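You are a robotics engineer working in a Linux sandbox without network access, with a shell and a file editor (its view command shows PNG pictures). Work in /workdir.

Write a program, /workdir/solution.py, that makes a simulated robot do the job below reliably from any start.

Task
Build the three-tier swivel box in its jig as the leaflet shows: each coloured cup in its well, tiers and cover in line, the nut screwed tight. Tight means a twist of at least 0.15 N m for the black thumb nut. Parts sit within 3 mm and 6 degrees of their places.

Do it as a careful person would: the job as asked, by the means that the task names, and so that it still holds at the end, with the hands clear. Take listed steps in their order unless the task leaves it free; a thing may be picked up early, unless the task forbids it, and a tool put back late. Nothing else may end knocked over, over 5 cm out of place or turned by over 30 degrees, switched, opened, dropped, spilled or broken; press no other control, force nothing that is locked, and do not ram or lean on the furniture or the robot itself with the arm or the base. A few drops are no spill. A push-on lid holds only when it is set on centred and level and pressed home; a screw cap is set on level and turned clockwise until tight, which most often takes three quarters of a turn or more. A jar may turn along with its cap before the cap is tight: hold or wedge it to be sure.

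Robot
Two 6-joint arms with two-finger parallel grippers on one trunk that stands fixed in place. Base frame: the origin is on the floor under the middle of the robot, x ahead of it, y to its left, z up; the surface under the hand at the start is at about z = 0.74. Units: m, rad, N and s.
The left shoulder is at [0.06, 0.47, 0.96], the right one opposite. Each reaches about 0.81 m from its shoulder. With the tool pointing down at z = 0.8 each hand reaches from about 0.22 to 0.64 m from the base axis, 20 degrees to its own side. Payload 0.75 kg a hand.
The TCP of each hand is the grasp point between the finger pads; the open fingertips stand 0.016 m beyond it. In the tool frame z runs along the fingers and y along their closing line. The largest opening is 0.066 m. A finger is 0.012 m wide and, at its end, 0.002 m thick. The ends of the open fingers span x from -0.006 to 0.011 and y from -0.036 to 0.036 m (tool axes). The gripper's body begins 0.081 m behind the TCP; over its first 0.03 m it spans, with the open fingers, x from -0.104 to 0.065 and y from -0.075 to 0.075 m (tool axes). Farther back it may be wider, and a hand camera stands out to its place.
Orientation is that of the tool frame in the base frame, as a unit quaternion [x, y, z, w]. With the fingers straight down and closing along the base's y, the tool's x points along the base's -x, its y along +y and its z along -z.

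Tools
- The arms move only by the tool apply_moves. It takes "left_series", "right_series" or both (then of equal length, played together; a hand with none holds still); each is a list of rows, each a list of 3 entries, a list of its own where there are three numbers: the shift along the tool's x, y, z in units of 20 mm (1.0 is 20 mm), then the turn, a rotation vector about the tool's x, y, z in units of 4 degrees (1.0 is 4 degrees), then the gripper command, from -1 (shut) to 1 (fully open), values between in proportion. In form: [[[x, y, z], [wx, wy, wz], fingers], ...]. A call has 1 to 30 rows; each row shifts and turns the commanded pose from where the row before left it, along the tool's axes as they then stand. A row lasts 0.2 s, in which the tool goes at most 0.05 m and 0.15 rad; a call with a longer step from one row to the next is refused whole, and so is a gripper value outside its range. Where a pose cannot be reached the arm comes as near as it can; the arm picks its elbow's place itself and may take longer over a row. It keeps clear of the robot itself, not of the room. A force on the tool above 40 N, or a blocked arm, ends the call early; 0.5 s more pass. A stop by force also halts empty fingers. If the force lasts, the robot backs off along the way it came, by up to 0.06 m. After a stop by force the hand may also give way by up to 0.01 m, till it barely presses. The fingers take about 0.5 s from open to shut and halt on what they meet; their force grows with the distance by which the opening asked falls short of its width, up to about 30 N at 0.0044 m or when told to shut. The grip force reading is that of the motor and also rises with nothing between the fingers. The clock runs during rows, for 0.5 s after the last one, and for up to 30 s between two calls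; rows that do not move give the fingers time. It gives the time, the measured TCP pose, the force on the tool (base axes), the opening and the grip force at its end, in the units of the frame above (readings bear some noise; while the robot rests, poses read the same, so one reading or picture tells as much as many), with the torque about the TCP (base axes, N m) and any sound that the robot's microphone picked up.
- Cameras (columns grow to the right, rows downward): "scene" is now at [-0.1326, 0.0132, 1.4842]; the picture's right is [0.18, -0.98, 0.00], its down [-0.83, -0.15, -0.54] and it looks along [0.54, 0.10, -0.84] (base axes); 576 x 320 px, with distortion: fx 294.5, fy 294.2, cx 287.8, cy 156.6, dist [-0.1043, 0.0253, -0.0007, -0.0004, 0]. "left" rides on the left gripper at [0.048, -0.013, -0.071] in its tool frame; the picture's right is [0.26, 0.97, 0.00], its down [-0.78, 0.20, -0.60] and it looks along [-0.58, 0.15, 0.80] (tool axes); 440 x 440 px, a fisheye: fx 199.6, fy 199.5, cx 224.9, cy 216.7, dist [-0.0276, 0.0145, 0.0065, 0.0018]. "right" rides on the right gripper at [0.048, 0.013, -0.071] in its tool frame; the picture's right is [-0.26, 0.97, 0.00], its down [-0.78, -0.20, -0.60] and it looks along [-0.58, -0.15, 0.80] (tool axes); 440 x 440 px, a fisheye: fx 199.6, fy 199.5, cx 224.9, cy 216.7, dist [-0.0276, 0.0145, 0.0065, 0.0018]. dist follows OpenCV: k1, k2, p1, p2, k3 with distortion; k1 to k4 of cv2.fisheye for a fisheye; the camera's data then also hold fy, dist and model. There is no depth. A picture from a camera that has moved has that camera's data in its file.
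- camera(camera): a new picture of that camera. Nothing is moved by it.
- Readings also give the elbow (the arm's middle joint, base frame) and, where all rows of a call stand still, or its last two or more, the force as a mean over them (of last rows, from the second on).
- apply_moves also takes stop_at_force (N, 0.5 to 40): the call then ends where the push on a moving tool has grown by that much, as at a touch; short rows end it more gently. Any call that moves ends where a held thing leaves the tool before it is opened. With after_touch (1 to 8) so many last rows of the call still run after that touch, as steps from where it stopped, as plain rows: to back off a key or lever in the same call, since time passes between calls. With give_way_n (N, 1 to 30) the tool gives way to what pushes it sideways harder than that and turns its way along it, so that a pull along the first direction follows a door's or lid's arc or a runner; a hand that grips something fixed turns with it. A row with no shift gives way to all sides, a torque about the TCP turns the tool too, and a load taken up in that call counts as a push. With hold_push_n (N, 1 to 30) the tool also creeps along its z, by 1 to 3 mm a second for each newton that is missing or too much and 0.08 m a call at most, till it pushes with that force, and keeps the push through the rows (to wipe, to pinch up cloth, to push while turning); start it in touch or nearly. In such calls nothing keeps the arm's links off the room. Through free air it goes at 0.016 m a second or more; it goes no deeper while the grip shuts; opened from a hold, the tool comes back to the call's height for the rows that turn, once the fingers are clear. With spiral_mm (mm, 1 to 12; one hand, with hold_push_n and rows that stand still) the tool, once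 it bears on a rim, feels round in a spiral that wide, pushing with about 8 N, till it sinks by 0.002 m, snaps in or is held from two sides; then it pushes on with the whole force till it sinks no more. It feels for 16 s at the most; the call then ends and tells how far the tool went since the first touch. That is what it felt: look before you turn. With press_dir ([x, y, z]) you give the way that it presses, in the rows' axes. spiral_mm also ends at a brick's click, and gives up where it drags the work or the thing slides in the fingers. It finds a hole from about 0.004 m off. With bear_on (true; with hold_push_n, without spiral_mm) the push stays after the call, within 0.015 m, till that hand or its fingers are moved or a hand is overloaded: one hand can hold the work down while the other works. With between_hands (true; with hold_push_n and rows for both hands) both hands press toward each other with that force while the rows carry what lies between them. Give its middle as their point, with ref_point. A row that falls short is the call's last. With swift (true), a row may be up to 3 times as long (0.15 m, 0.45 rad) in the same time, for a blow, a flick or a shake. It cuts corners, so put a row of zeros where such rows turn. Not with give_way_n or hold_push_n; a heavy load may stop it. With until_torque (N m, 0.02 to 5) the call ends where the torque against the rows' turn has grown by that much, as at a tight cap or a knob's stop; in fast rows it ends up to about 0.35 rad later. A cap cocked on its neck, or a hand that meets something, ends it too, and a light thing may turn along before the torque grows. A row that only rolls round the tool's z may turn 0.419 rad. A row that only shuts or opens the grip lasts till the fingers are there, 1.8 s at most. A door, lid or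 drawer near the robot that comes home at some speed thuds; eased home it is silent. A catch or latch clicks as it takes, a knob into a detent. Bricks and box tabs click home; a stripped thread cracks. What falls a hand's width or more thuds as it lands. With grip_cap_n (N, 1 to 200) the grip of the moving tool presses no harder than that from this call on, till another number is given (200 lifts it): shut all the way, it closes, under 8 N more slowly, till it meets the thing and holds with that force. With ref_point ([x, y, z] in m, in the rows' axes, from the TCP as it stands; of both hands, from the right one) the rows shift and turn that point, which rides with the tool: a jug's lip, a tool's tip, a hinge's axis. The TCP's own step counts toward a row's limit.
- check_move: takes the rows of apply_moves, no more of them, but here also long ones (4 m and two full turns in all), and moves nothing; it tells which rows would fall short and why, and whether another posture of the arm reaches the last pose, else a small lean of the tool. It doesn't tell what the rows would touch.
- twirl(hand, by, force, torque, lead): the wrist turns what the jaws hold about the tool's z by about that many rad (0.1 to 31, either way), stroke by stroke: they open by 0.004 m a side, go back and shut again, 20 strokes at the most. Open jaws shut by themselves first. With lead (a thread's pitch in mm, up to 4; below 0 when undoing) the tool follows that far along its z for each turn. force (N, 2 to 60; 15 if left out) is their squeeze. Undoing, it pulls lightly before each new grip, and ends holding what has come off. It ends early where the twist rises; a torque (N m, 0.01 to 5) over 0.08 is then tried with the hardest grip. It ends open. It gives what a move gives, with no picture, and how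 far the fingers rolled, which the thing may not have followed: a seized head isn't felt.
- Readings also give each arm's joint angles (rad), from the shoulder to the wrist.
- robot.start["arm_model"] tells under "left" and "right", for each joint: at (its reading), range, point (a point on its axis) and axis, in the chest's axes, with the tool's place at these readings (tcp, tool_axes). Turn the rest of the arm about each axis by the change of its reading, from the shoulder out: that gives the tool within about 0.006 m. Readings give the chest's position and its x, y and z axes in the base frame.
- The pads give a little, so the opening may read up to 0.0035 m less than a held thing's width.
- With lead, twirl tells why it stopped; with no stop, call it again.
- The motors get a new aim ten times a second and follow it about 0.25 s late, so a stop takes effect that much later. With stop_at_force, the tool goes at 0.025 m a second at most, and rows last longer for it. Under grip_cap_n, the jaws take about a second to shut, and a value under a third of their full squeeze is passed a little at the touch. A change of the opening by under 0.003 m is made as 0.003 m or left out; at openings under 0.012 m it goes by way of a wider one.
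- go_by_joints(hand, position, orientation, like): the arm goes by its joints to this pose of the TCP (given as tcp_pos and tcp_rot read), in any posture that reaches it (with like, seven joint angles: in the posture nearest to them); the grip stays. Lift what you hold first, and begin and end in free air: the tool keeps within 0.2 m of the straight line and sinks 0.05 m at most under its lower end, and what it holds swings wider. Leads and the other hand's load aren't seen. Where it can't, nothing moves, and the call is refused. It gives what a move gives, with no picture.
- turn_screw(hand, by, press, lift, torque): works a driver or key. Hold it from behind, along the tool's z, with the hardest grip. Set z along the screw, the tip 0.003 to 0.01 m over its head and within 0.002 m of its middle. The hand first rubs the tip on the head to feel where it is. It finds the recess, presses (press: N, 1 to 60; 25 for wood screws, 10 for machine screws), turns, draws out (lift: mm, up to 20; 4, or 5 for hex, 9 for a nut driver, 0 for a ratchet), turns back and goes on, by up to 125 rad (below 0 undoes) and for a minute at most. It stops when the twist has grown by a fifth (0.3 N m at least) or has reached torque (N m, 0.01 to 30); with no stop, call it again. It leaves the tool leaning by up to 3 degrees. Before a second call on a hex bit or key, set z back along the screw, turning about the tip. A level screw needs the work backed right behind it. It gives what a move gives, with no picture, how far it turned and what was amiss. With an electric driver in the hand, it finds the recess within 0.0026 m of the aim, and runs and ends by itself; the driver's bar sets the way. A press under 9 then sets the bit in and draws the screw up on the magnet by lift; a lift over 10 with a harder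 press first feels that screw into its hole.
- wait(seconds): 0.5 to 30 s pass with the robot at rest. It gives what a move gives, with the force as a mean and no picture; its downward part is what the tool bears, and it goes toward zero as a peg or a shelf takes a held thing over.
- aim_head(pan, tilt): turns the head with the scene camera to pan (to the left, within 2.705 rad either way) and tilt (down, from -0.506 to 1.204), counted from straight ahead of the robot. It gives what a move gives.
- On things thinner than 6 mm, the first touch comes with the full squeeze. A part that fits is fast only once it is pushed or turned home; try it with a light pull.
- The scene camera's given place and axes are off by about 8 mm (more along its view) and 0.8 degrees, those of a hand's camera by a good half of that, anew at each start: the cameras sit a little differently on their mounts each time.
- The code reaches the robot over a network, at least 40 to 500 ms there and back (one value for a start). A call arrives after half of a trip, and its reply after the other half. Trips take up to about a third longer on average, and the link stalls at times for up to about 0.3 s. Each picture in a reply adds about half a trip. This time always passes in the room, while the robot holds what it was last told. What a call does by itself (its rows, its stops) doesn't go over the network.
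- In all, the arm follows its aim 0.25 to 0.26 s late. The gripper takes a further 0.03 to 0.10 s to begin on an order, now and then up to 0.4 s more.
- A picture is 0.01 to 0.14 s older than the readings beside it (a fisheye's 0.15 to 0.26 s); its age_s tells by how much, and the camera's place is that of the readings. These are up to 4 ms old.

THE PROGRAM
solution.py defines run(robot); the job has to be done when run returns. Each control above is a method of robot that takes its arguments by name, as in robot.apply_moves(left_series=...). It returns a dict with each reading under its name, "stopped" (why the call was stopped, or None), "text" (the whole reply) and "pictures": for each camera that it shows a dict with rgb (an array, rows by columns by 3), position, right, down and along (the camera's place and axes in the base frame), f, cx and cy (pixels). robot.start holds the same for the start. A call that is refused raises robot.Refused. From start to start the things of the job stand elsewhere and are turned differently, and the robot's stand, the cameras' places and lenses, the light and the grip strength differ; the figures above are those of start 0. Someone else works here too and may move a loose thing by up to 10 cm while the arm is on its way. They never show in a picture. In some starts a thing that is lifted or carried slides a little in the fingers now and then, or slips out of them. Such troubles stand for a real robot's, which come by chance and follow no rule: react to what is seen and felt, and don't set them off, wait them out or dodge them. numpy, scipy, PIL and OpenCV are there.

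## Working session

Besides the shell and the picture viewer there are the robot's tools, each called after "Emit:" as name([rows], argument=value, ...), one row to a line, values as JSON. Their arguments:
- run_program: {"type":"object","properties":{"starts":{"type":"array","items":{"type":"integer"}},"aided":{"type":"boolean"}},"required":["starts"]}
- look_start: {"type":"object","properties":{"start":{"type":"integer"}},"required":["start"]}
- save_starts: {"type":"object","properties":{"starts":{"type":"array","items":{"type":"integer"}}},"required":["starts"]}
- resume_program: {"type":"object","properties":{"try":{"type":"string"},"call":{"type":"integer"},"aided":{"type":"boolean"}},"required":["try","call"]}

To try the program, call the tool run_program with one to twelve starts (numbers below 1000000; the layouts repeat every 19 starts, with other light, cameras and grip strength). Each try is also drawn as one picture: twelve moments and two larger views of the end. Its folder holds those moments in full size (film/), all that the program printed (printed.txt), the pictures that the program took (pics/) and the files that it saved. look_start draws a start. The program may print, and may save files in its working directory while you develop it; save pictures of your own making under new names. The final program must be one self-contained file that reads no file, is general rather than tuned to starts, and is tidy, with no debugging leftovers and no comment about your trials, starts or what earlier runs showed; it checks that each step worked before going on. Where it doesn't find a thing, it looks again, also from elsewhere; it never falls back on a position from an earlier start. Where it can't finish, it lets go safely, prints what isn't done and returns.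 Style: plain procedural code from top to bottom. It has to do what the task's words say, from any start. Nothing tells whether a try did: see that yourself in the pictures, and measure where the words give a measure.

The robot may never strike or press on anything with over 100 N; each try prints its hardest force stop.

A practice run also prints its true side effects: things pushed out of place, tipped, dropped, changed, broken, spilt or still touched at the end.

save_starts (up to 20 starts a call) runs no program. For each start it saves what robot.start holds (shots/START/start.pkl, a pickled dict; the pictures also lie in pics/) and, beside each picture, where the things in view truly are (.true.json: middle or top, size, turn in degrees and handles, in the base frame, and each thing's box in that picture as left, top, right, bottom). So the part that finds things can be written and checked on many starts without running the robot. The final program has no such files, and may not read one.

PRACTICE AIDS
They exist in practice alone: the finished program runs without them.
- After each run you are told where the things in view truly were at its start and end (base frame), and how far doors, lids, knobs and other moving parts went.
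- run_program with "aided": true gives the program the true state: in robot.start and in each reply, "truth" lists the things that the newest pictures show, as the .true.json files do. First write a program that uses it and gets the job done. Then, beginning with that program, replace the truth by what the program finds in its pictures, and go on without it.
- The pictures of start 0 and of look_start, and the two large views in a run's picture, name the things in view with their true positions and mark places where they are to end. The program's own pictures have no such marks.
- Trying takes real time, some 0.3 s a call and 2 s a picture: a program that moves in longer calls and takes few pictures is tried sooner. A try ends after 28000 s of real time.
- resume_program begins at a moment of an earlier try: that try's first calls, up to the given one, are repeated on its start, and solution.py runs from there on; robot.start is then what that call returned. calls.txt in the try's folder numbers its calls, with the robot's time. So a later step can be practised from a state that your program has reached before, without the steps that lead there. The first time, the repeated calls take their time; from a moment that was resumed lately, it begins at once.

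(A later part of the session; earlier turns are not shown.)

```bash
cd /workdir && cat src/p3_track.py src/p4_move.py
```

```text
# ---------------------------------------------------------------- fitting shapes to pictures

FISHEYE_RADIUS = 208


def project(picture, points):
    """Pixels of points given in the camera's frame."""
    x, y, z = np.moveaxis(points, -1, 0)
    d = picture["dist"]
    if picture["model"] == "fisheye":
        radius = np.hypot(x, y) + 1e-12
        angle = np.arctan2(radius, z)
        a2 = angle * angle
        scale = angle * (1 + a2 * (d[0] + a2 * (d[1] + a2 * (d[2] + a2 * d[3])))) / radius
        u, v = scale * x, scale * y
    else:
        x, y = x / z, y / z
        r2 = x * x + y * y
        scale = 1 + r2 * (d[0] + r2 * (d[1] + r2 * d[4]))
        u = x * scale + 2 * d[2] * x * y + d[3] * (r2 + 2 * x * x)
        v = y * scale + 2 * d[3] * x * y + d[2] * (r2 + 2 * y * y)
    return np.stack([picture["f"] * u + picture["cx"], picture["fy"] * v + picture["cy"]], -1)


def in_view(picture, pixels):
    height, width = picture["rgb"].shape[:2]
    inside = (pixels > 4).all(-1) & (pixels < [width - 5, height - 5]).all(-1)
    if picture["model"] == "fisheye":
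        inside &= np.hypot(pixels[..., 0] - picture["cx"], pixels[..., 1] - picture["cy"]) < FISHEYE_RADIUS
    return inside


def given_pose(picture):
    u, _, v = np.linalg.svd(np.array([picture["right"], picture["down"], picture["along"]]).T)
    return frame(picture["position"], u @ v)


def hidden(points, eye, planes):
    """Which points a convex solid hides from the eye."""
    start = planes[:, :3] @ eye + planes[:, 3]
    slope = (points - eye) @ planes[:, :3].T
    meet = -start / np.where(slope == 0, 1e-12, slope)
    return np.where(slope < 0, meet, 0).max(1).clip(0) < np.where(slope >= 0, meet, 1).min(1).clip(None, 1)


def silhouette(points, eye, step=1.5 * MM):
    """The outline of a convex body as seen from the eye, as rows of point and direction."""
    view = points.mean(0) - eye
    view /= np.linalg.norm(view)
    rays = points - eye
    flat = rays @ np.linalg.svd(view[None])[2][1:].T / (rays @ view)[:, None]
    loop = points[cv2.convexHull(np.float32(flat * 1000), returnPoints=False)[:, 0]]
    loop = np.vstack([loop, loop[:1]])
    length = np.r_[0, np.cumsum(np.linalg.norm(np.cross(np.diff(loop, axis=0), view), axis=1))]
    along = np.arange(0, length[-1], step) + np.array([[-0.6 * step], [0], [0.6 * step]])
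    before, here, after = np.stack([np.interp(along % length[-1], length, c) for c in loop.T], -1)
    return np.c_[here, (after - before) / np.linalg.norm(after - before, axis=1)[:, None]]


def outline(picture, shape, pose, blocks):
    """Visible edge points of a shape at `pose` (camera frame), with their pixels and normals."""
    eye = inv(pose)[:3, 3]
    edges = np.vstack([shape["edges"]] + [silhouette(body, eye) for body in shape["rounds"]])
    for planes in shape["solids"]:
        edges = edges[~hidden(edges[:, :3], eye, planes)]
    for place, planes in blocks:
        local = inv(place)
        edges = edges[~hidden(at(local @ pose, edges[:, :3]), local[:3, 3], planes)]
    points = at(pose, edges[:, :3])
    pixels = project(picture, points)
    way = (project(picture, at(pose, edges[:, :3] + 1e-4 * edges[:, 3:])) - pixels) / 1e-4
    size = np.linalg.norm(way, axis=1)
    good = in_view(picture, pixels) & (points[:, 2] > 0.01)
    good &= size > 0.12 * picture["f"] / np.linalg.norm(points, axis=1)
    return edges[good, :3], pixels[good], way[good, ::-1] * [-1, 1] / size[good, None]


def features(picture):
    """Brightness and two colour contrasts, all logarithmic so that the light matters little."""
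    if "features" not in picture:
        red, green, blue = np.moveaxis(np.log(picture["rgb"].astype(np.float32) + 40), 2, 0)
        picture["features"] = np.dstack([(red + green + blue) / 3, 0.8 * (blue - red), green - (red + blue) / 2])
    return picture["features"]


def edges_across(picture, pixels, normals, reach):
    """Offsets and strengths of the four best edges along each normal."""
    steps = np.arange(-reach - 2, reach + 2.01, 0.5)
    profile = 0
    for aside in (-1.5, -0.5, 0.5, 1.5):
        spots = np.float32((pixels + aside * normals[:, ::-1] * [1, -1])[:, None] + steps[:, None] * normals[:, None])
        profile = profile + cv2.remap(features(picture), spots, None, cv2.INTER_CUBIC, None, cv2.BORDER_REPLICATE)
    slope = np.linalg.norm(gaussian_filter1d(profile / 2, 1.2, axis=1, order=1)[:, 3:-3], axis=2)
    before, here, after = slope[:, :-2], slope[:, 1:-1], slope[:, 2:]
    peaks = np.where((here > before) & (here >= after), here, 0)
    offsets = steps[4:-4] + 0.25 * (before - after) / np.minimum(before - 2 * here + after, -1e-9)
    best = np.argsort(-peaks, axis=1)[:, :4]
    strengths = np.take_along_axis(peaks, best, 1)
    return np.where(strengths > 0, np.take_along_axis(offsets, best, 1), 99), strengths


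def pixel_slopes(picture, pose, points):
    """How the points' pixels move with each of the six nudges of the pose."""
    moved = np.array([project(picture, at(pose @ nudge(step), points)) for step in np.eye(7, 6) * 1e-5])
    return np.moveaxis(moved[:6] - moved[6], 0, -1) / 1e-5


def refine(picture, shape, guess, doubt, blocks, start=None, reaches=(4, 2.5, 2)):
    """The pose near `guess` that lays the shape's edges best on the picture's; None if it is out of sight."""
    prior = np.linalg.inv(doubt)
    pose = guess if start is None else start
    for reach in reaches:
        points, pixels, normals = outline(picture, shape, pose, blocks)
        if len(points) < 12:
            return None
        offsets, strengths = edges_across(picture, pixels, normals, reach)
        slopes = np.einsum("nk,nkj->nj", normals, pixel_slopes(picture, pose, points))
        belief = strengths ** 2 / (strengths ** 2 + 0.04 ** 2) * (0.3 + 0.7 * strengths / (strengths[:, :1] + 1e-9))
        share = 1 / np.exp(-cdist(pixels, pixels, "sqeuclidean") / 2.5).sum(1)
        so_far, step = gap(guess, pose), np.zeros(6)
        for sigma in np.geomspace(reach / 2, max(0.45, reach / 6), 6):
            weights = belief * np.exp(-0.5 * ((offsets - (slopes @ step)[:, None]) / sigma) ** 2)
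            weights *= share[:, None] / (weights.sum(1, keepdims=True) + 0.1)
            trust = 0.3 / max(sigma, 0.5) ** 2
            info = trust * slopes.T @ (slopes * weights.sum(1)[:, None])
            step = np.linalg.solve(info + prior, trust * slopes.T @ (weights * offsets).sum(1) - prior @ so_far)
        pose = pose @ nudge(step)
    off = gap(guess, pose)
    return {"pose": pose, "info": info, "pull": prior @ off, "surprise": off @ prior @ off,
            "score": weights.sum() / share.sum(), "size": share.sum(), "points": points, "weights": weights.sum(1) / share}


def evidence(fit):
    """How much of a picture's edges a fit explains, less what it claims in vain and how far it strays."""
    return (fit["score"] - 0.45) * fit["size"] - 0.25 * fit["surprise"]


def edge_maps(picture):
    """For twelve directions, how much each pixel looks like an edge across that direction."""
    if "edge maps" not in picture:
        smooth = cv2.GaussianBlur(features(picture), (0, 0), 0.8)
        gx, gy = cv2.Sobel(smooth, -1, 1, 0) / 8, cv2.Sobel(smooth, -1, 0, 1) / 8
        xx, xy, yy = (gx * gx).sum(2), (gx * gy).sum(2), (gy * gy).sum(2)
        strength = np.sqrt(xx + yy) / (np.sqrt(xx + yy) + 0.05)
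        agree = [((xx - yy) * np.cos(a) + 2 * xy * np.sin(a)) / (xx + yy + 1e-9) for a in np.arange(12) * np.pi / 6]
        picture["edge maps"] = np.float32([cv2.GaussianBlur(a.clip(0, 1) ** 4 * strength, (0, 0), 1) for a in agree])
    return picture["edge maps"]


def search(picture, shape, guess, doubt, blocks, draws=3000, tries=3):
    """Like refine, but first tries many poses within the doubt."""
    points, pixels, normals = outline(picture, shape, guess, blocks)
    if len(points) < 12:
        return None
    points, pixels, normals = [rows[::max(1, len(rows) // 150)] for rows in (points, pixels, normals)]
    maps = edge_maps(picture)
    layer = np.round(np.arctan2(normals[:, 1], normals[:, 0]) * 12 / np.pi).astype(int)[:, None] % 12
    root = np.linalg.cholesky(doubt)
    slopes = np.float32(pixel_slopes(picture, guess, points) @ root)
    random = np.random.default_rng(0)
    pool = 1.2 * random.normal(size=(1, draws, 6))
    for scatter in (0.5, 0.3, 0.2, 0.1, 0):
        flat = pool.reshape(-1, 6)
        u, v = np.moveaxis(np.float32(pixels[:, :, None] + 0.5) + slopes @ np.float32(flat.T), 1, 0).astype(np.int32)
        rates = maps[layer, v.clip(0, maps.shape[1] - 1), u.clip(0, maps.shape[2] - 1)].mean(0)
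        rates = (rates - 0.002 * (flat ** 2).sum(1)).reshape(len(pool), -1)
        if len(pool) == 1:
            leaders = flat[np.argsort(-rates[0])[:30]]
        else:
            leaders = pool[np.arange(len(pool)), rates.argmax(1)][np.argsort(-rates.max(1))]
        pool = leaders[:, None] + scatter * random.normal(size=(30, 30, 6)) * np.linspace(0, 1.4, 30)[:, None]
    fits, tried = [], []
    for leader in leaders:
        across = np.einsum("nk,nkj,j->n", normals, slopes, leader)
        if len(tried) < tries and all(np.std(across - other) > 1.2 for other in tried):
            tried.append(across)
            fits.append(refine(picture, shape, guess, doubt, blocks, guess @ nudge(root @ leader)))
    return max(filter(None, fits), key=evidence, default=None)


# ---------------------------------------------------------------- moving

FULL_OPENING = 0.066


def sag(hand, q):
    """How far each joint hangs beyond its command under the arm's own weight."""
    upper, fore = np.sin(q[1] + UPPER_BEND), np.sin(q[1] + q[2])
    tip = forward(hand, q * [0, 1, 1, 1, 1, 1])[0][0, 2]
    return np.array([0, 12 * upper + 16 * fore + 2 * tip, 5 * fore + tip, 0, 4 * tip, 0]) / 1000


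def friction(hand, q):
    """How far each joint trails its command while it moves."""
    return np.array([2.5, 7.5 + 550 * sag(hand, q)[1], 7, 2.5, 3.5, 3]) / 1000


def read_pose(reply, hand):
    return frame(reply[hand + "_tcp_pos"], Rotation.from_quat(reply[hand + "_tcp_rot"]).as_matrix())


def note_readings(arm, reply):
    """Keep the joint angles, sharpened by the finer reading of the tool's place, and the opening."""
    hand = arm["hand"]
    q = np.delete(reply[hand + "_joint angles"], 2)
    pose, screws = forward(hand, q)
    slopes = screws[:3] + np.cross(screws[3:].T, pose[:3, 3]).T
    miss = reply[hand + "_tcp_pos"] - pose[:3, 3]
    arm["q"] = q + slopes.T @ np.linalg.solve(slopes @ slopes.T + 0.04 * np.eye(3), miss)
    arm["opening"] = reply[hand + "_gripper_width"]


def new_arm(robot, hand):
    command = read_pose(robot.start, hand)
    arm = {"robot": robot, "hand": hand, "command": command, "grip": 1.0, "bias": np.zeros(6), "way": np.zeros(6),
           "held": None, "parked": False, "errors": np.zeros(15), "sightings": []}
    note_readings(arm, robot.start)
    arm["given mount"] = inv(forward(hand, arm["q"])[0]) @ given_pose(robot.start["pictures"][hand])
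    return arm


def between(arm, start, end, step=0.03, swing=0.11):
    """Poses from start to end. The wrist goes straight and the hand turns the way its last joint allows."""
    wrists = [at(pose, (0, 0, -WRIST_TO_TCP)) for pose in (start, end)]
    bearings = [np.arctan2(*(wrist - shoulder(arm["hand"]))[1::-1]) for wrist in wrists]
    headings = [bearing + wrap(yaw_of(pose) - bearing) for bearing, pose in zip(bearings, (start, end))]
    leans = [turn(2, -heading) @ frame(rotation=pose[:3, :3]) for heading, pose in zip(headings, (start, end))]
    change, swivel = gap(*leans), headings[1] - headings[0]
    distance = max(np.linalg.norm(wrists[1] - wrists[0]), np.linalg.norm(end[:3, 3] - start[:3, 3]))
    count = int(max(1, np.ceil(distance / step), np.ceil(np.hypot(swivel, np.linalg.norm(change)) / swing)))
    return [frame(wrists[0] + share * (wrists[1] - wrists[0])) @ turn(2, headings[0] + share * swivel) @ leans[0]
            @ nudge(share * change) @ shift(z=WRIST_TO_TCP) for share in np.arange(1, count + 1) / count]


def rows_to(command, goal, grip):
    """Rows of apply_moves that lead from one commanded pose to the next, with the pose after each."""
    step = gap(command, goal)
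    count = int(max(1, np.ceil(np.linalg.norm(step[:3]) / 0.048), np.ceil(np.linalg.norm(step[3:]) / 0.145)))
    poses = [command @ nudge(step * k / count) for k in range(count + 1)]
    steps = [gap(a, b) for a, b in zip(poses, poses[1:])]
    return [([list(s[:3] / 0.02), list(s[3:] / (4 * DEG)), grip], pose) for s, pose in zip(steps, poses[1:])]


def send(arm, rows, **options):
    """Run rows and take note of the readings; gives the reply."""
    reply = arm["robot"].apply_moves(**{arm["hand"] + "_series": rows}, **options)
    note_readings(arm, reply)
    if "commanded pose is now the measured" in reply["text"]:
        arm["command"] = read_pose(reply, arm["hand"])
    return reply


def follow(arm, poses, rest=0, slack=0.0012, free=True, **options):
    """Lead the tool through true poses. Each joint is commanded ahead by what friction and weight hold it back.

    What is left over at the end of a move through free air is learnt for the next. Gives why it stopped, if it did.
    """
    hand, start = arm["hand"], arm["q"]
    lead = inverse(hand, arm["command"]) - start + sag(hand, start)
    rows, command, before, way = [], arm["command"], start, np.zeros(6)
    for pose in poses:
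        q = joints_for(arm, pose)
        moving = np.abs(q - before) > slack / len(poses)
        way = np.where(moving, np.sign(q - before), way)
        lead = np.where(moving, way * friction(hand, q) - arm["bias"], lead)
        aim = np.clip(q - sag(hand, q) + lead, JOINT_LOW - 0.1, JOINT_HIGH + 0.02)
        rows += rows_to(command, forward(hand, aim)[0], arm["grip"])
        command, before = rows[-1][1], q
    rows += rows_to(command, command, arm["grip"]) * rest
    arm["way"] = np.where(way, way, arm["way"])
    for first in range(0, len(rows), 30):
        arm["command"] = rows[first:first + 30][-1][1]
        reply = send(arm, [row for row, _ in rows[first:first + 30]], **options)
        if reply["stopped"]:
            return reply["stopped"]
    if free:
        lag, band = arm["q"] - inverse(hand, arm["command"]) - sag(hand, arm["q"]), friction(hand, arm["q"])
        bias = np.where((arm["q"] - start) * way > 0.002, lag + way * band, arm["bias"].clip(lag - band, lag + band))
        arm["bias"] = bias.clip(-0.02, 0.02)
    return None


def move(arm, goal, step=0.03, **options):
    return follow(arm, between(arm, tool(arm), goal, step), **options)


def miss(arm, goal, point=np.eye(4)):
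    """How far a point that rides with the tool is from where the goal would put it."""
    return (tool(arm) @ point)[:3, 3] - (goal @ point)[:3, 3]


def settle(arm, goal, within, point=np.eye(4), tries=6):
    """Bring the point that near sideways. The shoulder and elbow have much play, so they are never turned back."""
    weights = 1 / np.r_[0.2 * MM, 0.2 * MM, 2 * MM, np.full(3, 0.4 * DEG)]
    for _ in range(tries):
        pose = tool(arm)
        wanted = np.r_[-miss(arm, goal, point), pose[:3, :3] @ gap(pose, goal)[3:]]
        if np.hypot(*wanted[:2]) < within and wanted[2] > -2.5 * within and np.linalg.norm(wanted[3:]) < 1.2 * DEG:
            return True
        screws = forward(arm["hand"], arm["q"] + arm["errors"][:6])[1]
        slopes = adjoint(frame(arm["errors"][6:9] - (pose @ point)[:3, 3])) @ screws * weights[:, None]
        stiffness = np.full(6, 1 / 0.02 ** 2)
        for _ in range(3):
            step = np.linalg.solve(slopes.T @ slopes + np.diag(stiffness), slopes.T @ (weights * wanted))
            stiffness[1:3] = np.where(step * arm["way"] < 0, 1e12, stiffness)[1:3]
        follow(arm, [tool_at(arm, arm["q"] + step)], rest=1, slack=0.0005)
    return np.hypot(*miss(arm, goal, point)[:2]) < within


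def set_fingers(arm, opening, **options):
    arm["grip"] = float(np.clip(2 * opening / FULL_OPENING - 1, -1, 1))
    send(arm, [[[0, 0, 0], [0, 0, 0], arm["grip"]]], **options)
```

```bash
cd /workdir && cat src/p5_calib.py src/p6_find.py
```

```text
# ---------------------------------------------------------------- calibration
# An arm's errors are six joint offsets, a shift of its shoulder and a nudge of its camera.

def fit_mount(arm, picture):
    """Find the camera's true seat from the open fingers in its picture."""
    picture = dict(picture, features=features(dict(picture)) * np.float32([0.35, 0.1, 0.1]))
    doubt = spread((2.8, 2.8, 7), 0.35, arm["given mount"])
    fit = search(picture, finger_shape(arm["opening"]), inv(arm["given mount"]), doubt, [], tries=4)
    good = fit is not None and fit["score"] > 0.55
    arm["mount"] = inv(fit["pose"]) if good else arm["given mount"]
    if good:
        doubt = np.linalg.inv(np.linalg.inv(doubt) + fit["info"]) + spread(0.4, 0.1)
    carry = adjoint(inv(arm["mount"]))
    arm["prior"] = np.diag(np.r_[3.5 * DEG, np.full(5, 2.5 * DEG), 0.02, 0.02, 0.006, np.zeros(6)] ** 2)
    arm["prior"][9:, 9:] = carry @ doubt @ carry.T
    arm["doubt"] = arm["prior"]
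    return good


def camera_at(arm, q):
    """The camera's true pose, and how it moves (in world axes) with each of the arm's errors."""
    errors = arm["errors"]
    pose, screws = forward(arm["hand"], q + errors[:6])
    base = frame(errors[6:9])
    camera = base @ pose @ arm["mount"] @ nudge(errors[9:])
    return camera, np.c_[adjoint(base) @ screws, np.eye(6, 3), adjoint(camera)]


def take_picture(arm):
    """A hand camera's picture, with its true pose, the doubt about that, and what the hand itself hides."""
    picture = dict(arm["robot"].camera(camera=arm["hand"])["pictures"][arm["hand"]])
    q = inverse(arm["hand"], given_pose(picture) @ inv(arm["given mount"]))
    picture["q"] = arm["q"] = arm["q"] + wrap(q - arm["q"])
    place_picture(arm, picture)
    seat = inv(picture["pose"]) @ picture["tool"]
    picture["blocks"] = [(seat, PALM_SOLID)] + [(seat @ shift(y=side * arm["opening"] / 2), planes)
                                               for side in (-1, 1) for planes in FINGER_SOLIDS[side]]
    return picture


def place_picture(arm, picture):
    picture["pose"], slopes = camera_at(arm, picture["q"])
    picture["tool"] = tool_at(arm, picture["q"])
    picture["doubt"] = slopes @ arm["doubt"] @ slopes.T + spread(0.4, 0.15, picture["tool"])


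def doubt_at(picture, pose):
    """The camera's doubt, as doubt about a thing at this pose."""
    carry = adjoint(inv(pose))
    return carry @ picture["doubt"] @ carry.T


def calibrate(arm, jig, picture, fit):
    """Add a sighting of the jig, and solve for the errors that explain all sightings best."""
    soften = np.linalg.inv(np.eye(6) + fit["info"] @ spread(0.3, 0.1, inv(jig) @ picture["tool"]))
    arm["sightings"].append((picture["q"], fit["pose"], soften @ fit["info"], soften @ fit["pull"]))
    prior = np.linalg.inv(arm["prior"])
    for stage in range(4):
        info, pull = prior, -prior @ arm["errors"]
        for q, seen, weight, bias in arm["sightings"]:
            camera, slopes = camera_at(arm, q)
            slopes = -adjoint(inv(jig)) @ slopes
            off = gap(seen, inv(camera) @ jig)
            trust = 1 / (1 + off @ weight @ off / 20) if stage > 1 else 1
            info = info + trust * slopes.T @ weight @ slopes
            pull = pull + trust * slopes.T @ (bias - weight @ off)
        arm["doubt"] = np.linalg.inv(info)
        arm["errors"] = arm["errors"] + arm["doubt"] @ pull
    place_picture(arm, picture)


# ---------------------------------------------------------------- finding things on the table

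CELL = 2 * MM
MAP_CORNER = np.array([0.08, -0.7])
MAP_SIZE = (420, 700)
MAP_POINTS = np.dstack([*(np.indices(MAP_SIZE) * CELL + MAP_CORNER[:, None, None]), np.full(MAP_SIZE, TABLE)])
CUP_HUES = {"red": 209, "orange": 186, "yellow": 160, "green": 75, "blue": -9, "purple": 277}


def cells(points):
    return np.clip(np.round((points[..., :2] - MAP_CORNER) / CELL).astype(int), 0, np.array(MAP_SIZE) - 1)


def footprint(points):
    return cv2.convexHull(np.int32(cells(points)[:, ::-1]))


def disc(radius):
    return cv2.getStructuringElement(cv2.MORPH_ELLIPSE, (2 * round(radius / CELL) + 1,) * 2)


def top_view(picture, height, blocks=()):
    """The picture's features laid flat on the map at a height above the table, and which cells it shows."""
    points = at(inv(picture["pose"]) @ shift(z=height), MAP_POINTS)
    pixels = project(picture, points)
    steep = picture["pose"][2, 3] - TABLE - height > 0.38 * np.linalg.norm(points, axis=2)
    shown = in_view(picture, pixels) & (points[..., 2] > 0) & steep
    coarse = shown[1::3, 1::3].copy()
    for place, planes in blocks:
        coarse[coarse] = ~hidden(at(inv(place), points[1::3, 1::3][coarse]), inv(place)[:3, 3], planes)
    shown &= cv2.erode(cv2.resize(np.uint8(coarse), MAP_SIZE[::-1]), disc(CELL)) > 0
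    return cv2.remap(features(picture), np.float32(pixels), None, cv2.INTER_LINEAR), shown


def table_colour(picture):
    """The commonest colour of the middle of the table."""
    view, shown = top_view(picture, 0, picture.get("blocks", ()))
    middle = np.hypot(MAP_POINTS[..., 0] - 0.42, MAP_POINTS[..., 1] / 1.5) < 0.22
    return np.median(view[shown & middle], axis=0)


def unlike_table(view, colour):
    return np.clip((np.linalg.norm(view[..., 1:] - colour[1:], axis=2) - 0.08) / 0.06, 0, 1)


def patches(stuff, shown, length, width, yaws, least):
    """Places where a rounded patch of this size is filled and has bare table round it, best first."""
    reach = round((length / 2 + 0.02) / CELL)
    x, y = (np.indices((2 * reach + 1,) * 2) - reach) * CELL
    corner = width / 2 if length == width else 4 * MM
    filled, bare = np.float32(stuff * shown), np.float32((1 - stuff) * shown)
    rates = []
    for yaw in yaws:
        along, across = np.abs(x * np.cos(yaw) + y * np.sin(yaw)), np.abs(y * np.cos(yaw) - x * np.sin(yaw))
        out = np.hypot((along - length / 2 + corner).clip(0), (across - width / 2 + corner).clip(0)) - corner
        inner, outer = np.float32(out < -2 * MM), np.float32(np.abs(out - 0.004 - 0.15 * width) < 3 * MM)
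        rates.append(cv2.filter2D(filled, -1, inner / inner.sum()) + cv2.filter2D(bare, -1, outer / outer.sum()) - 1)
    best, which = np.max(rates, 0), np.argmax(rates, 0)
    found = []
    while best.max() > least and len(found) < 12:
        near = cv2.GaussianBlur(best, (0, 0), 1.5) + 0.1 * best
        cell = np.unravel_index(np.where(best > least, near, -9).argmax(), MAP_SIZE)
        found.append(upright(*MAP_POINTS[cell], yaws[which[cell]]))
        best[np.linalg.norm(MAP_POINTS - MAP_POINTS[cell], axis=2) < 0.4 * (length + width) / 2 + 0.01] = -1
    return found


def colour_at(picture, pose, points):
    pixels = project(picture, at(inv(picture["pose"]) @ pose, points))
    return np.median(cv2.remap(features(picture), np.float32(pixels[None]), None, cv2.INTER_LINEAR)[0], axis=0)


def lying(millimetres, degrees, kind):
    """The doubt about a part that lies flat."""
    return spread((millimetres, millimetres, 0.3), (0.1, 0.1, 0.01 if SHAPES[kind]["round"] else degrees))


def fit_part(picture, kind, pose, doubt, blocks, draws=3000):
    """A part's pose in the world and how well the picture bears it out."""
    fit = search(picture, SHAPES[kind], inv(picture["pose"]) @ pose, doubt_at(picture, pose) + doubt, blocks, draws)
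    if fit is None:
        return 0, pose
    seen = picture["pose"] @ fit["pose"]
    return fit["score"], upright(*seen[:3, 3], yaw_of(seen))


def name_of(picture, kind, pose, table):
    """What a thing of this shape is, going by its colour."""
    height = SHAPES[kind]["height"] / MM
    if not SHAPES[kind]["round"]:
        light = colour_at(picture, pose, ring(40, 0, height, 8)[:, :3] * [1, 2, 1])
        pale = light[0] > table[0] + 0.04
        return ("cover" if pale else None) if kind == "cover" else "pale tier" if pale else "dark tier"
    light, blue, green = colour_at(picture, pose, ring(0, 0, height, 0.38 * SHAPES[kind]["width"] / MM)[:, :3])
    hue, strength = np.arctan2(green, blue), np.hypot(green, blue)
    if kind == "nut":
        return "nut" if strength < 0.2 and light < table[0] - 0.15 else None
    if kind == "collar":
        return "collar" if strength > 0.25 and abs(wrap(hue - 160 * DEG)) < 30 * DEG else None
    return min(CUP_HUES, key=lambda name: abs(wrap(hue - CUP_HUES[name] * DEG))) + " cup" if strength > 0.25 else None


def hole_first(picture, pose):
    """The cover's pose with its x towards the end that has the dark hole."""
    darkness = [colour_at(picture, end, ring(POST_X, 0, COVER_HEIGHT, 7)[:, :3])[0]
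                - min(colour_at(picture, end, ring(POST_X + x, y, COVER_HEIGHT, 1)[:, :3])[0]
                      for x in (-2, 0, 2) for y in (-2, 0, 2)) for end in (pose, pose @ turn(2, np.pi))]
    return pose @ turn(2, np.pi * np.argmax(darkness)), abs(darkness[0] - darkness[1]) > 0.15


def spot_parts(picture, table, blocks):
    """The parts that lie on the table in a picture: for each name, how good the sight is and the pose."""
    found, taken = {}, np.zeros(MAP_SIZE, np.uint8)
    for kinds, height, least in ((("tier", "cover"), 10, 0.6), (("cup", "nut"), 11, 0.6), (("collar",), 5, 0.55)):
        view, shown = top_view(picture, height * MM, blocks)
        size = np.ptp(SHAPES[kinds[-1]]["body"], axis=0)
        is_round = SHAPES[kinds[0]]["round"]
        yaws = [0] if is_round else np.arange(0, 180, 10) * DEG
        for place in patches(unlike_table(view, table), shown, size[0], size[0] if is_round else size[1], yaws, least):
            if taken[tuple(cells(place[:3, 3]))]:
                continue
            options = []
            for kind, yaw in [(kind, yaw) for kind in kinds for yaw in ([0, np.pi] if kind == "tier" else [0])]:
                score, pose = fit_part(picture, kind, place @ turn(2, yaw), lying(3.5, 4, kind), blocks, 1000)
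                name = name_of(picture, kind, pose, table)
                options += [(score, name, pose, kind)] if name else []
            score, name, pose, kind = max(options, key=lambda option: option[0], default=(0,) * 4)
            pose, sure = hole_first(picture, pose) if name == "cover" else (pose, True)
            if score > (0.58 if is_round else 0.66) and sure:
                cv2.fillConvexPoly(taken, footprint(at(pose, SHAPES[kind]["body"])), 1)
                worth = score - np.linalg.norm(picture["pose"][:3, 3] - pose[:3, 3])
                if worth > found.get(name, [-9])[0]:
                    found[name] = (worth, pose)
    return found


def spot_jigs(picture):
    """Where the scene picture may show the jig, likeliest first."""
    view, shown = top_view(picture, BOARD[5] * MM)
    stuff, fits = unlike_table(view, table_colour(picture)), []
    for place in patches(stuff, shown, 0.17, 0.09, np.arange(0, 180, 10) * DEG, 0.35)[:5]:
        for pose in (place, place @ turn(2, np.pi)):
            fit = search(picture, JIG, inv(picture["pose"]) @ pose, spread((8, 8, 2), (0.5, 0.5, 4)), [])
            if fit:
                seen = picture["pose"] @ fit["pose"]
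                fits.append((fit["score"], upright(*seen[:2, 3], TABLE, yaw_of(seen))))
    return sorted(fits, key=lambda fit: -fit[0])
```

```bash
cd /workdir && cat src/p7_plan.py src/p8_look.py
```

```text
# ---------------------------------------------------------------- planning

MARGINS = (2 * MM, 4 * MM, 7 * MM, 12 * MM)
PAD = np.array([2.8, 0, 13]) * MM
TIPS_ABOVE_FOOT = {"cup": 6.0, "tier": 8.0, "cover": 3.0, "collar": 1.5, "nut": 6.0}
POST = (POST_X - 3, POST_X + 3, -3, 3, 0, POST_TOP)


def cloud(sections, step):
    """Points that fill a body given by rectangular sections (z, x from, x to, y from, y to)."""
    sections, points = np.array(sections, float), []
    spaced = lambda low, high: np.linspace(low, high, int(np.ceil((high - low) / step)) + 1)
    for z in spaced(sections[0, 0], sections[-1, 0]):
        x0, x1, y0, y1 = [np.interp(z, sections[:, 0], column) for column in sections.T[1:]]
        points += [(x, y, z) for x in spaced(x0, x1) for y in spaced(y0, y1)]
    return np.array(points) * MM


FINGER_CLOUD = cloud([(-80, -25, 23, 5, 30), (-45, -25, 23, 6, 28), (-32, -20, 18, 5, 24), (16, -2.5, 8.5, 0, 2.5)], 7)
BODY_CLOUD = np.vstack([cloud([(back, *sides), (front, *sides)], 10) for back, front, sides in (
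    (-111, -81, (-32, 24, -75, 75)), (-120, -100, (-108, -32, -26, 26)), (-100, -69, (24, 66, -24, 24)))])


def hand_cloud(opening):
    finger = FINGER_CLOUD + [0, opening / 2, 0]
    return np.vstack([finger, finger * [1, -1, 1], BODY_CLOUD])


def part_cloud(kind):
    low, high = SHAPES[kind]["body"].min(0) / MM, SHAPES[kind]["body"].max(0) / MM
    return cloud([(z, low[0], high[0], low[1], high[1]) for z in (0, high[2])], 8)


def robot_heights(x, y):
    """The robot's own deck and arm bases, which overhang the near edge of the table."""
    return np.where((x < 0.175) & (np.abs(np.abs(y) - 0.47) < 0.12), 0.94, np.where(x < 0.185, 0.862, 0))


def ground_heights(job):
    """Heights of what is no part of the job. Whatever isn't seen to be table counts as tall, the leaflet as a slope."""
    x, y = MAP_POINTS[..., 0], MAP_POINTS[..., 1]
    behind = x > job["jig"][0, 3] + 0.08
    bare = cv2.morphologyEx(np.uint8(job["table"]), cv2.MORPH_OPEN, disc(6 * MM))
    unknown = cv2.fillConvexPoly(np.uint8(behind), cv2.convexHull(cv2.findNonZero(bare)), 1) & (1 - bare)
    for part in job["parts"].values():
        if part["pose"] is not None:
            cv2.polylines(unknown, [footprint(at(part["pose"], SHAPES[part["kind"]]["body"]))], True, 0, 10)
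    unknown = cv2.morphologyEx(unknown, cv2.MORPH_OPEN, disc(12 * MM))
    depth = cv2.distanceTransform(unknown, cv2.DIST_L2, 3) * CELL
    heights = TABLE + unknown * np.where(behind, np.minimum(0.02 + 2.6 * depth, 0.3), np.minimum(4 * depth, 0.11))
    return np.float32(np.maximum(heights, robot_heights(x + 0.01, y)))


def height_maps(job, without=None):
    """Heights of everything on the table, grown sideways by each of the margins."""
    bodies = [at(job["jig"], corners(box)) for box in (BOARD, BOTTOM_TIER, STOP, POST)]
    bodies += [at(part["pose"], SHAPES[part["kind"]]["body"]) for part in job["parts"].values()
               if part is not without and part["pose"] is not None]
    heights = np.full(MAP_SIZE, TABLE, np.float32)
    for body in sorted(bodies, key=lambda body: body[:, 2].max()):
        cv2.fillConvexPoly(heights, footprint(body), float(body[:, 2].max()))
    heights = np.maximum(heights, job["ground"])
    return [cv2.dilate(heights, disc(margin)) for margin in MARGINS]


def lift_needed(heights, points):
    return (heights[tuple(cells(points).T)] - points[:, 2]).max()


def open_for(kind):
    return min(FULL_OPENING, SHAPES[kind]["width"] + 16 * MM)


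def grasp_pose(kind, along, heading, tilt):
    """The tool's pose in a part's frame, with the lowest corner of the fingertips at its set height."""
    height = (TIPS_ABOVE_FOOT[kind] + 3 * np.cos(tilt) + 5 * abs(np.sin(tilt))) * MM
    return shift(along, 0, height) @ pointing(heading, tilt) @ frame(-PAD)


def grasps(kind, final):
    """The ways to hold a part, each with a cost. What slides down the post is held at its hole, or it would jam."""
    if SHAPES[kind]["round"]:
        return [((tilt / 25) ** 2, grasp_pose(kind, 0, 0, tilt * DEG)) for tilt in range(-24, 50, 8)]
    alongs, tilts = ([POST_X - 1], range(-48, 55, 6)) if final else ([-25, 0, 25], range(-15, 50, 15))
    return [((tilt / 30) ** 2 + 0.5 * (tilt < 0) + abs(along) / 100, grasp_pose(kind, along * MM, heading, tilt * DEG))
            for along in alongs for heading in (0, np.pi) for tilt in tilts]


def pose_cost(arm, maps, pose, points, rise):
    """What it costs to have the tool at this pose and to go straight up from it; infinite if it can't."""
    room = joint_room(arm, pose)
    if room > 0.025:
        room = min(room, joint_room(arm, shift(z=rise) @ pose))
    if room <= 0.025:
        return np.inf
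    q = joints_for(arm, pose)
    x, y, z = at(forward(arm["hand"], q)[0], points).T
    if (robot_heights(x - 0.004, y) > z).any():
        return np.inf
    points = at(pose, points)
    points[:, 2] -= np.clip((points[:, 2] - points[:, 2].min()) * 0.3, 0, 6 * MM)
    for heights, cost in zip(maps[::-1], (0, 0.4, 1.5, 5)):
        if lift_needed(heights, points) <= 0:
            return cost + 8 * max(0, 0.2 - room) + 10 * max(0, 1.1 - q[2]) ** 2 + 0.15 * abs(q[5])
    return np.inf


def cheapest(options):
    return min(options, key=lambda option: option[0], default=(np.inf, None))


def yaws_of(kind, pose):
    """A round part may be thought of as turned any way."""
    return [pose @ turn(2, yaw) for yaw in (np.arange(0, 360, 15) * DEG if SHAPES[kind]["round"] else [0])]


def ways_at(job, maps, options, poses, opening, rise):
    """For each hand and grasp, the cost of holding a part at the best of these poses, and that pose."""
    points = hand_cloud(opening)
    return {(hand, index): cheapest((pose_cost(arm, maps, pose @ grasp, points, rise), pose) for pose in poses)
            for hand, arm in job["arms"].items() for index, (_, grasp) in enumerate(options)}


def best_leg(options, picks, places, care):
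    return cheapest((options[index][0] + picks[hand, index][0] + care * places[hand, index][0],
                     {"hand": hand, "grasp": options[index][1], "from": picks[hand, index][1],
                      "to": places[hand, index][1]}) for hand, index in picks)


def free_spots(job, maps, kind):
    """Clear places on the table, nearest to where both hands reach."""
    radius = np.linalg.norm(SHAPES[kind]["body"][:, :2], axis=1).max()
    clear = cv2.distanceTransform(np.uint8((maps[0] < TABLE + MM) & job["table"]), cv2.DIST_L2, 3) * CELL
    x, y = MAP_POINTS[..., 0], MAP_POINTS[..., 1]
    far = np.hypot(x - 0.06, np.abs(y) + 0.47) - 1.5 * np.minimum(clear - radius, 0.04) + 3 * (0.31 - x).clip(0)
    far[clear < min(radius + 0.02, 0.045)] = np.inf
    spots = []
    while len(spots) < 10 and np.isfinite(far.min()):
        cell = np.unravel_index(far.argmin(), MAP_SIZE)
        spots.append(frame(MAP_POINTS[cell]))
        far[np.hypot(x - x[cell], y - y[cell]) < 0.06] = np.inf
    return spots


def plan(job, part, goal, rise):
    """The next carry for a part: straight to its goal, or first to a spot from which that works better."""
    kind, maps = part["kind"], height_maps(job, part)
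    final, staging, wide = grasps(kind, True), grasps(kind, False), open_for(kind)
    starts, care = yaws_of(kind, part["pose"]), 1 if kind == "cup" else 2
    places = ways_at(job, maps, final, yaws_of(kind, goal), SHAPES[kind]["width"] + 8 * MM, rise)
    cost, leg = best_leg(final, ways_at(job, maps, final, starts, wide, 0.05), places, care)
    leg = dict(leg, final=True)
    least = 3 + min(final[index][0] + care * place[0] for (_, index), place in places.items())
    picks = ways_at(job, maps, staging, starts, wide, 0.05) if cost > least + 1 else None
    for spot in free_spots(job, maps, kind) if picks else []:
        poses = [spot @ turn(2, yaw) for yaw in np.arange(0, 360, 30) * DEG]
        roomy = [pose for pose in poses if lift_needed(maps[-1], at(pose, part_cloud(kind))) < MM
                 and job["table"][tuple(cells(at(pose, part_cloud(kind))).T)].all()]
        for choices in [roomy] if SHAPES[kind]["round"] else [[pose] for pose in roomy]:
            onward = 3 + best_leg(final, ways_at(job, maps, final, choices, wide, 0.05), places, care)[0]
            if onward < cost - 0.3:
                first_cost, first = best_leg(staging, picks, ways_at(job, maps, staging, choices, wide, 0.05), 1)
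                if onward + 0.5 * first_cost < cost:
                    cost, leg = onward + 0.5 * first_cost, dict(first, final=False)
    return dict(leg, cost=cost) if np.isfinite(cost) else None


def travel(job, arm, goal, step=0.025):
    """Rise, go over at the least height that clears everything, and come straight down to the goal."""
    heights, start, part = height_maps(job, arm["held"])[-1], tool(arm), arm["held"]
    points = hand_cloud(arm["opening"])
    if part:
        points = np.vstack([points, at(part["in hand"], part_cloud(part["kind"]))])
    path = [start] + between(arm, start, goal, 0.01, 0.06)
    levels = np.array([pose[2, 3] + max(0, lift_needed(heights, at(pose, points)) + 0.014) for pose in path])
    levels[-1] = max(levels[-1], goal[2, 3] + 0.006)
    steps = np.abs(np.subtract.outer(np.arange(len(path)), np.arange(len(path))))
    levels = (levels - 0.006 * np.maximum(steps - 2, 0)).max(1)
    marks = [shift(z=level - pose[2, 3]) @ pose for level, pose in zip(levels, path)]
    marks = [start] + marks[:-1:2] + [marks[-1], goal]
    poses = [pose for a, b in zip(marks, marks[1:]) if np.abs(a - b).max() > MM
             for pose in between(arm, a, b, step, 0.13)]
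    arm["parked"] = False
    return follow(arm, poses, rest=2)
# ---------------------------------------------------------------- looking

def blocks_for(job, arm, picture, without=None):
    """What may hide things in this picture: the hand, the jig and the parts, but for one of them."""
    camera = inv(picture["pose"])
    blocks = picture["blocks"] + [(camera @ job["jig"], planes) for planes in JIG["solids"] if without is not JIG]
    for part in job["parts"].values():
        if part is not without and part["pose"] is not None:
            pose = picture["tool"] @ part["in hand"] if part is arm["held"] else part["pose"]
            blocks.append((camera @ pose, SHAPES[part["kind"]]["hull"]))
    return blocks


def sight_jig(job, arm, picture, draws=500):
    """Calibrate the arm further if the picture shows enough of the jig."""
    doubt = doubt_at(picture, job["jig"]) + spread(0.4, 0.1)
    fit = search(picture, JIG, inv(picture["pose"]) @ job["jig"], doubt, blocks_for(job, arm, picture, JIG), draws, 4)
    good = fit is not None and fit["score"] > 0.6 and len(fit["points"]) > 50
    if good:
        calibrate(arm, job["jig"], picture, fit)
    return good


def sight_held(arm, picture):
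    """Measure how the held part sits in the fingers; if it has slid, look more widely."""
    part, seat = arm["held"], inv(picture["pose"]) @ picture["tool"]
    pads, fits = inv(part["as gripped"]) @ frame(PAD), []
    for doubt in (spread((0.8, 0.4, 0.8), (0.6, 1.5, 0.6), pads), spread((4, 0.6, 4), (1.5, 9, 1.5), pads)):
        fits.append(search(picture, SHAPES[part["kind"]], seat @ part["as gripped"], doubt, picture["blocks"]))
    if None in fits or max(fit["score"] for fit in fits) < 0.55:
        return False
    slid = evidence(fits[1]) > evidence(fits[0]) + 0.06 * fits[0]["size"]
    part["in hand"] = inv(seat) @ fits[int(slid)]["pose"]
    if slid:
        part["as gripped"] = part["in hand"]
    return True


def notice(job, arm, picture):
    """Take note of the bare table and the loose parts in a picture; gives the names of those seen."""
    if "table colour" not in arm:
        arm["table colour"] = table_colour(picture)
    camera = inv(picture["pose"])
    blocks = picture["blocks"] + [(camera @ job["jig"], planes - [0, 0, 0, 2 * MM]) for planes in JIG["solids"]]
    blocks += [(camera @ part["pose"], SHAPES[part["kind"]]["hull"]) for part in job["parts"].values()
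               if part["placed"] and part["kind"] != "cup"]
    view, shown = top_view(picture, 0, blocks)
    job["table"] |= shown & (cv2.blur(unlike_table(view, arm["table colour"]), (3, 3)) < 0.1)
    seen = []
    for name, (worth, pose) in spot_parts(picture, arm["table colour"], blocks).items():
        part = job["parts"][name]
        if not part["placed"] and (part["pose"] is None or worth > min(part["worth"], 0.5)):
            part.update(pose=pose, worth=worth)
            cv2.fillConvexPoly(job["table"].view(np.uint8), footprint(at(pose, SHAPES[part["kind"]]["body"])), 1)
            seen.append(name)
    return seen


def view_pose(arm, target, distance, swivel, tilt):
    """A pose within reach from which the hand camera has the target in sight, or None."""
    bearing = np.arctan2(*(target - shoulder(arm["hand"]))[1::-1])
    for more in np.arange(0, 50, 5) * DEG:
        pose = frame(target) @ turn(2, bearing) @ turn(1, -more) @ pointing(swivel, tilt)
        pose = pose @ turn(1, -8 * DEG) @ shift(z=-distance) @ turn(1, 8 * DEG) @ frame(-arm["mount"][:3, 3])
        if joint_room(arm, pose) > 0.08 and pose[2, 3] > TABLE + 0.135:
            return pose
    return None


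def park(job, arm):
    travel(job, arm, shift(0.25, -0.42 * SIDE[arm["hand"]], 1.05) @ pointing(0, 0), 0.04)
    arm["parked"] = True


def use(job, hand):
    """Get the other hand out of the way."""
    for other in job["arms"].values():
        if other["hand"] != hand and not other["parked"]:
            park(job, other)
    return job["arms"][hand]


def look_at(job, hand, target, distance, swivel, tilt):
    """Take a picture of a place from above; None if the hand can't get there."""
    arm = job["arms"][hand]
    pose = view_pose(arm, np.array(target), distance, swivel, tilt)
    if pose is None or lift_needed(height_maps(job)[-1], at(pose, hand_cloud(FULL_OPENING))) > -0.01:
        return None
    use(job, hand)
    if arm["grip"] < 1:
        set_fingers(arm, FULL_OPENING)
    travel(job, arm, pose, 0.035)
    return take_picture(arm)


def calibrate_arm(job, hand):
    """Look at the jig from several sides; gives the pictures, or nothing if the jig isn't borne out."""
    arm, pictures = job["arms"][hand], []
    for distance, swivel, tilt in ((0.28, 0, 0), (0.22, 70, 0), (0.2, 0, 35), (0.22, -70, 0), (0.25, 35, 20),
                                   (0.25, -35, 20), (0.3, 0, 20)):
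        picture = look_at(job, hand, at(job["jig"], (0, 0, 0.03)), distance, swivel * DEG * SIDE[hand], tilt * DEG)
        if picture and sight_jig(job, arm, picture, 20000):
            pictures.append(picture)
        if len(pictures) == 4:
            return pictures
    return []


def sweep(job, hand, swivel):
    """Pictures of this hand's half of the table."""
    for x, y in ((-0.13, 0.1), (0.09, 0.1), (0.09, 0.3), (-0.13, 0.3)):
        target = job["jig"][:3, 3] + (x, -y * SIDE[hand], 0)
        bearing = np.arctan2(*(target - shoulder(hand))[1::-1])
        picture = look_at(job, hand, target, 0.27, swivel * SIDE[hand] - bearing, 15 * DEG * (x > 0))
        if picture:
            sight_jig(job, job["arms"][hand], picture)
            yield picture


def survey(job):
    """Find the jig from the head, calibrate both arms on it and map the table. False if there is no jig."""
    robot = job["robot"]
    for pan, tilt in ((0, 0.9), (0.15, 1.0), (-0.15, 0.8)):
        robot.aim_head(pan=pan, tilt=tilt)
        robot.wait(seconds=0.5)
        scene = dict(robot.camera(camera="scene")["pictures"]["scene"])
        scene["pose"] = given_pose(scene)
        for _, job["jig"] in spot_jigs(scene)[:2]:
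            pictures = {}
            for hand, arm in job["arms"].items():
                arm.update(errors=np.zeros(15), sightings=[], doubt=arm["prior"])
            for hand in job["arms"]:
                pictures[hand] = calibrate_arm(job, hand)
                if not pictures[hand]:
                    break
                pictures[hand] += list(sweep(job, hand, 0))
            else:
                for hand, arm in job["arms"].items():
                    for picture in pictures[hand][::-1]:
                        place_picture(arm, picture)
                        notice(job, arm, picture)
                cv2.fillConvexPoly(job["table"].view(np.uint8), footprint(at(job["jig"], corners(BOARD))), 1)
                job["ground"] = ground_heights(job)
                return True
    return False


def look_for(job, name, near):
    """Search for a part that isn't where it was: round about there first, then the whole table."""
    hands = sorted(job["arms"], key=lambda hand: np.linalg.norm(near - shoulder(hand)))
    for distance, swivel in ((0.24, 0), (0.24, 70), (0.24, -70)):
        picture = look_at(job, hands[0], (near[0], near[1], TABLE), distance, swivel * DEG, 0)
        if picture and name in notice(job, job["arms"][hands[0]], picture):
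            return True
    for swivel in (0, 50 * DEG, -40 * DEG):
        for hand in hands:
            if any(name in notice(job, job["arms"][hand], picture) for picture in sweep(job, hand, swivel)):
                return True
    return False
```

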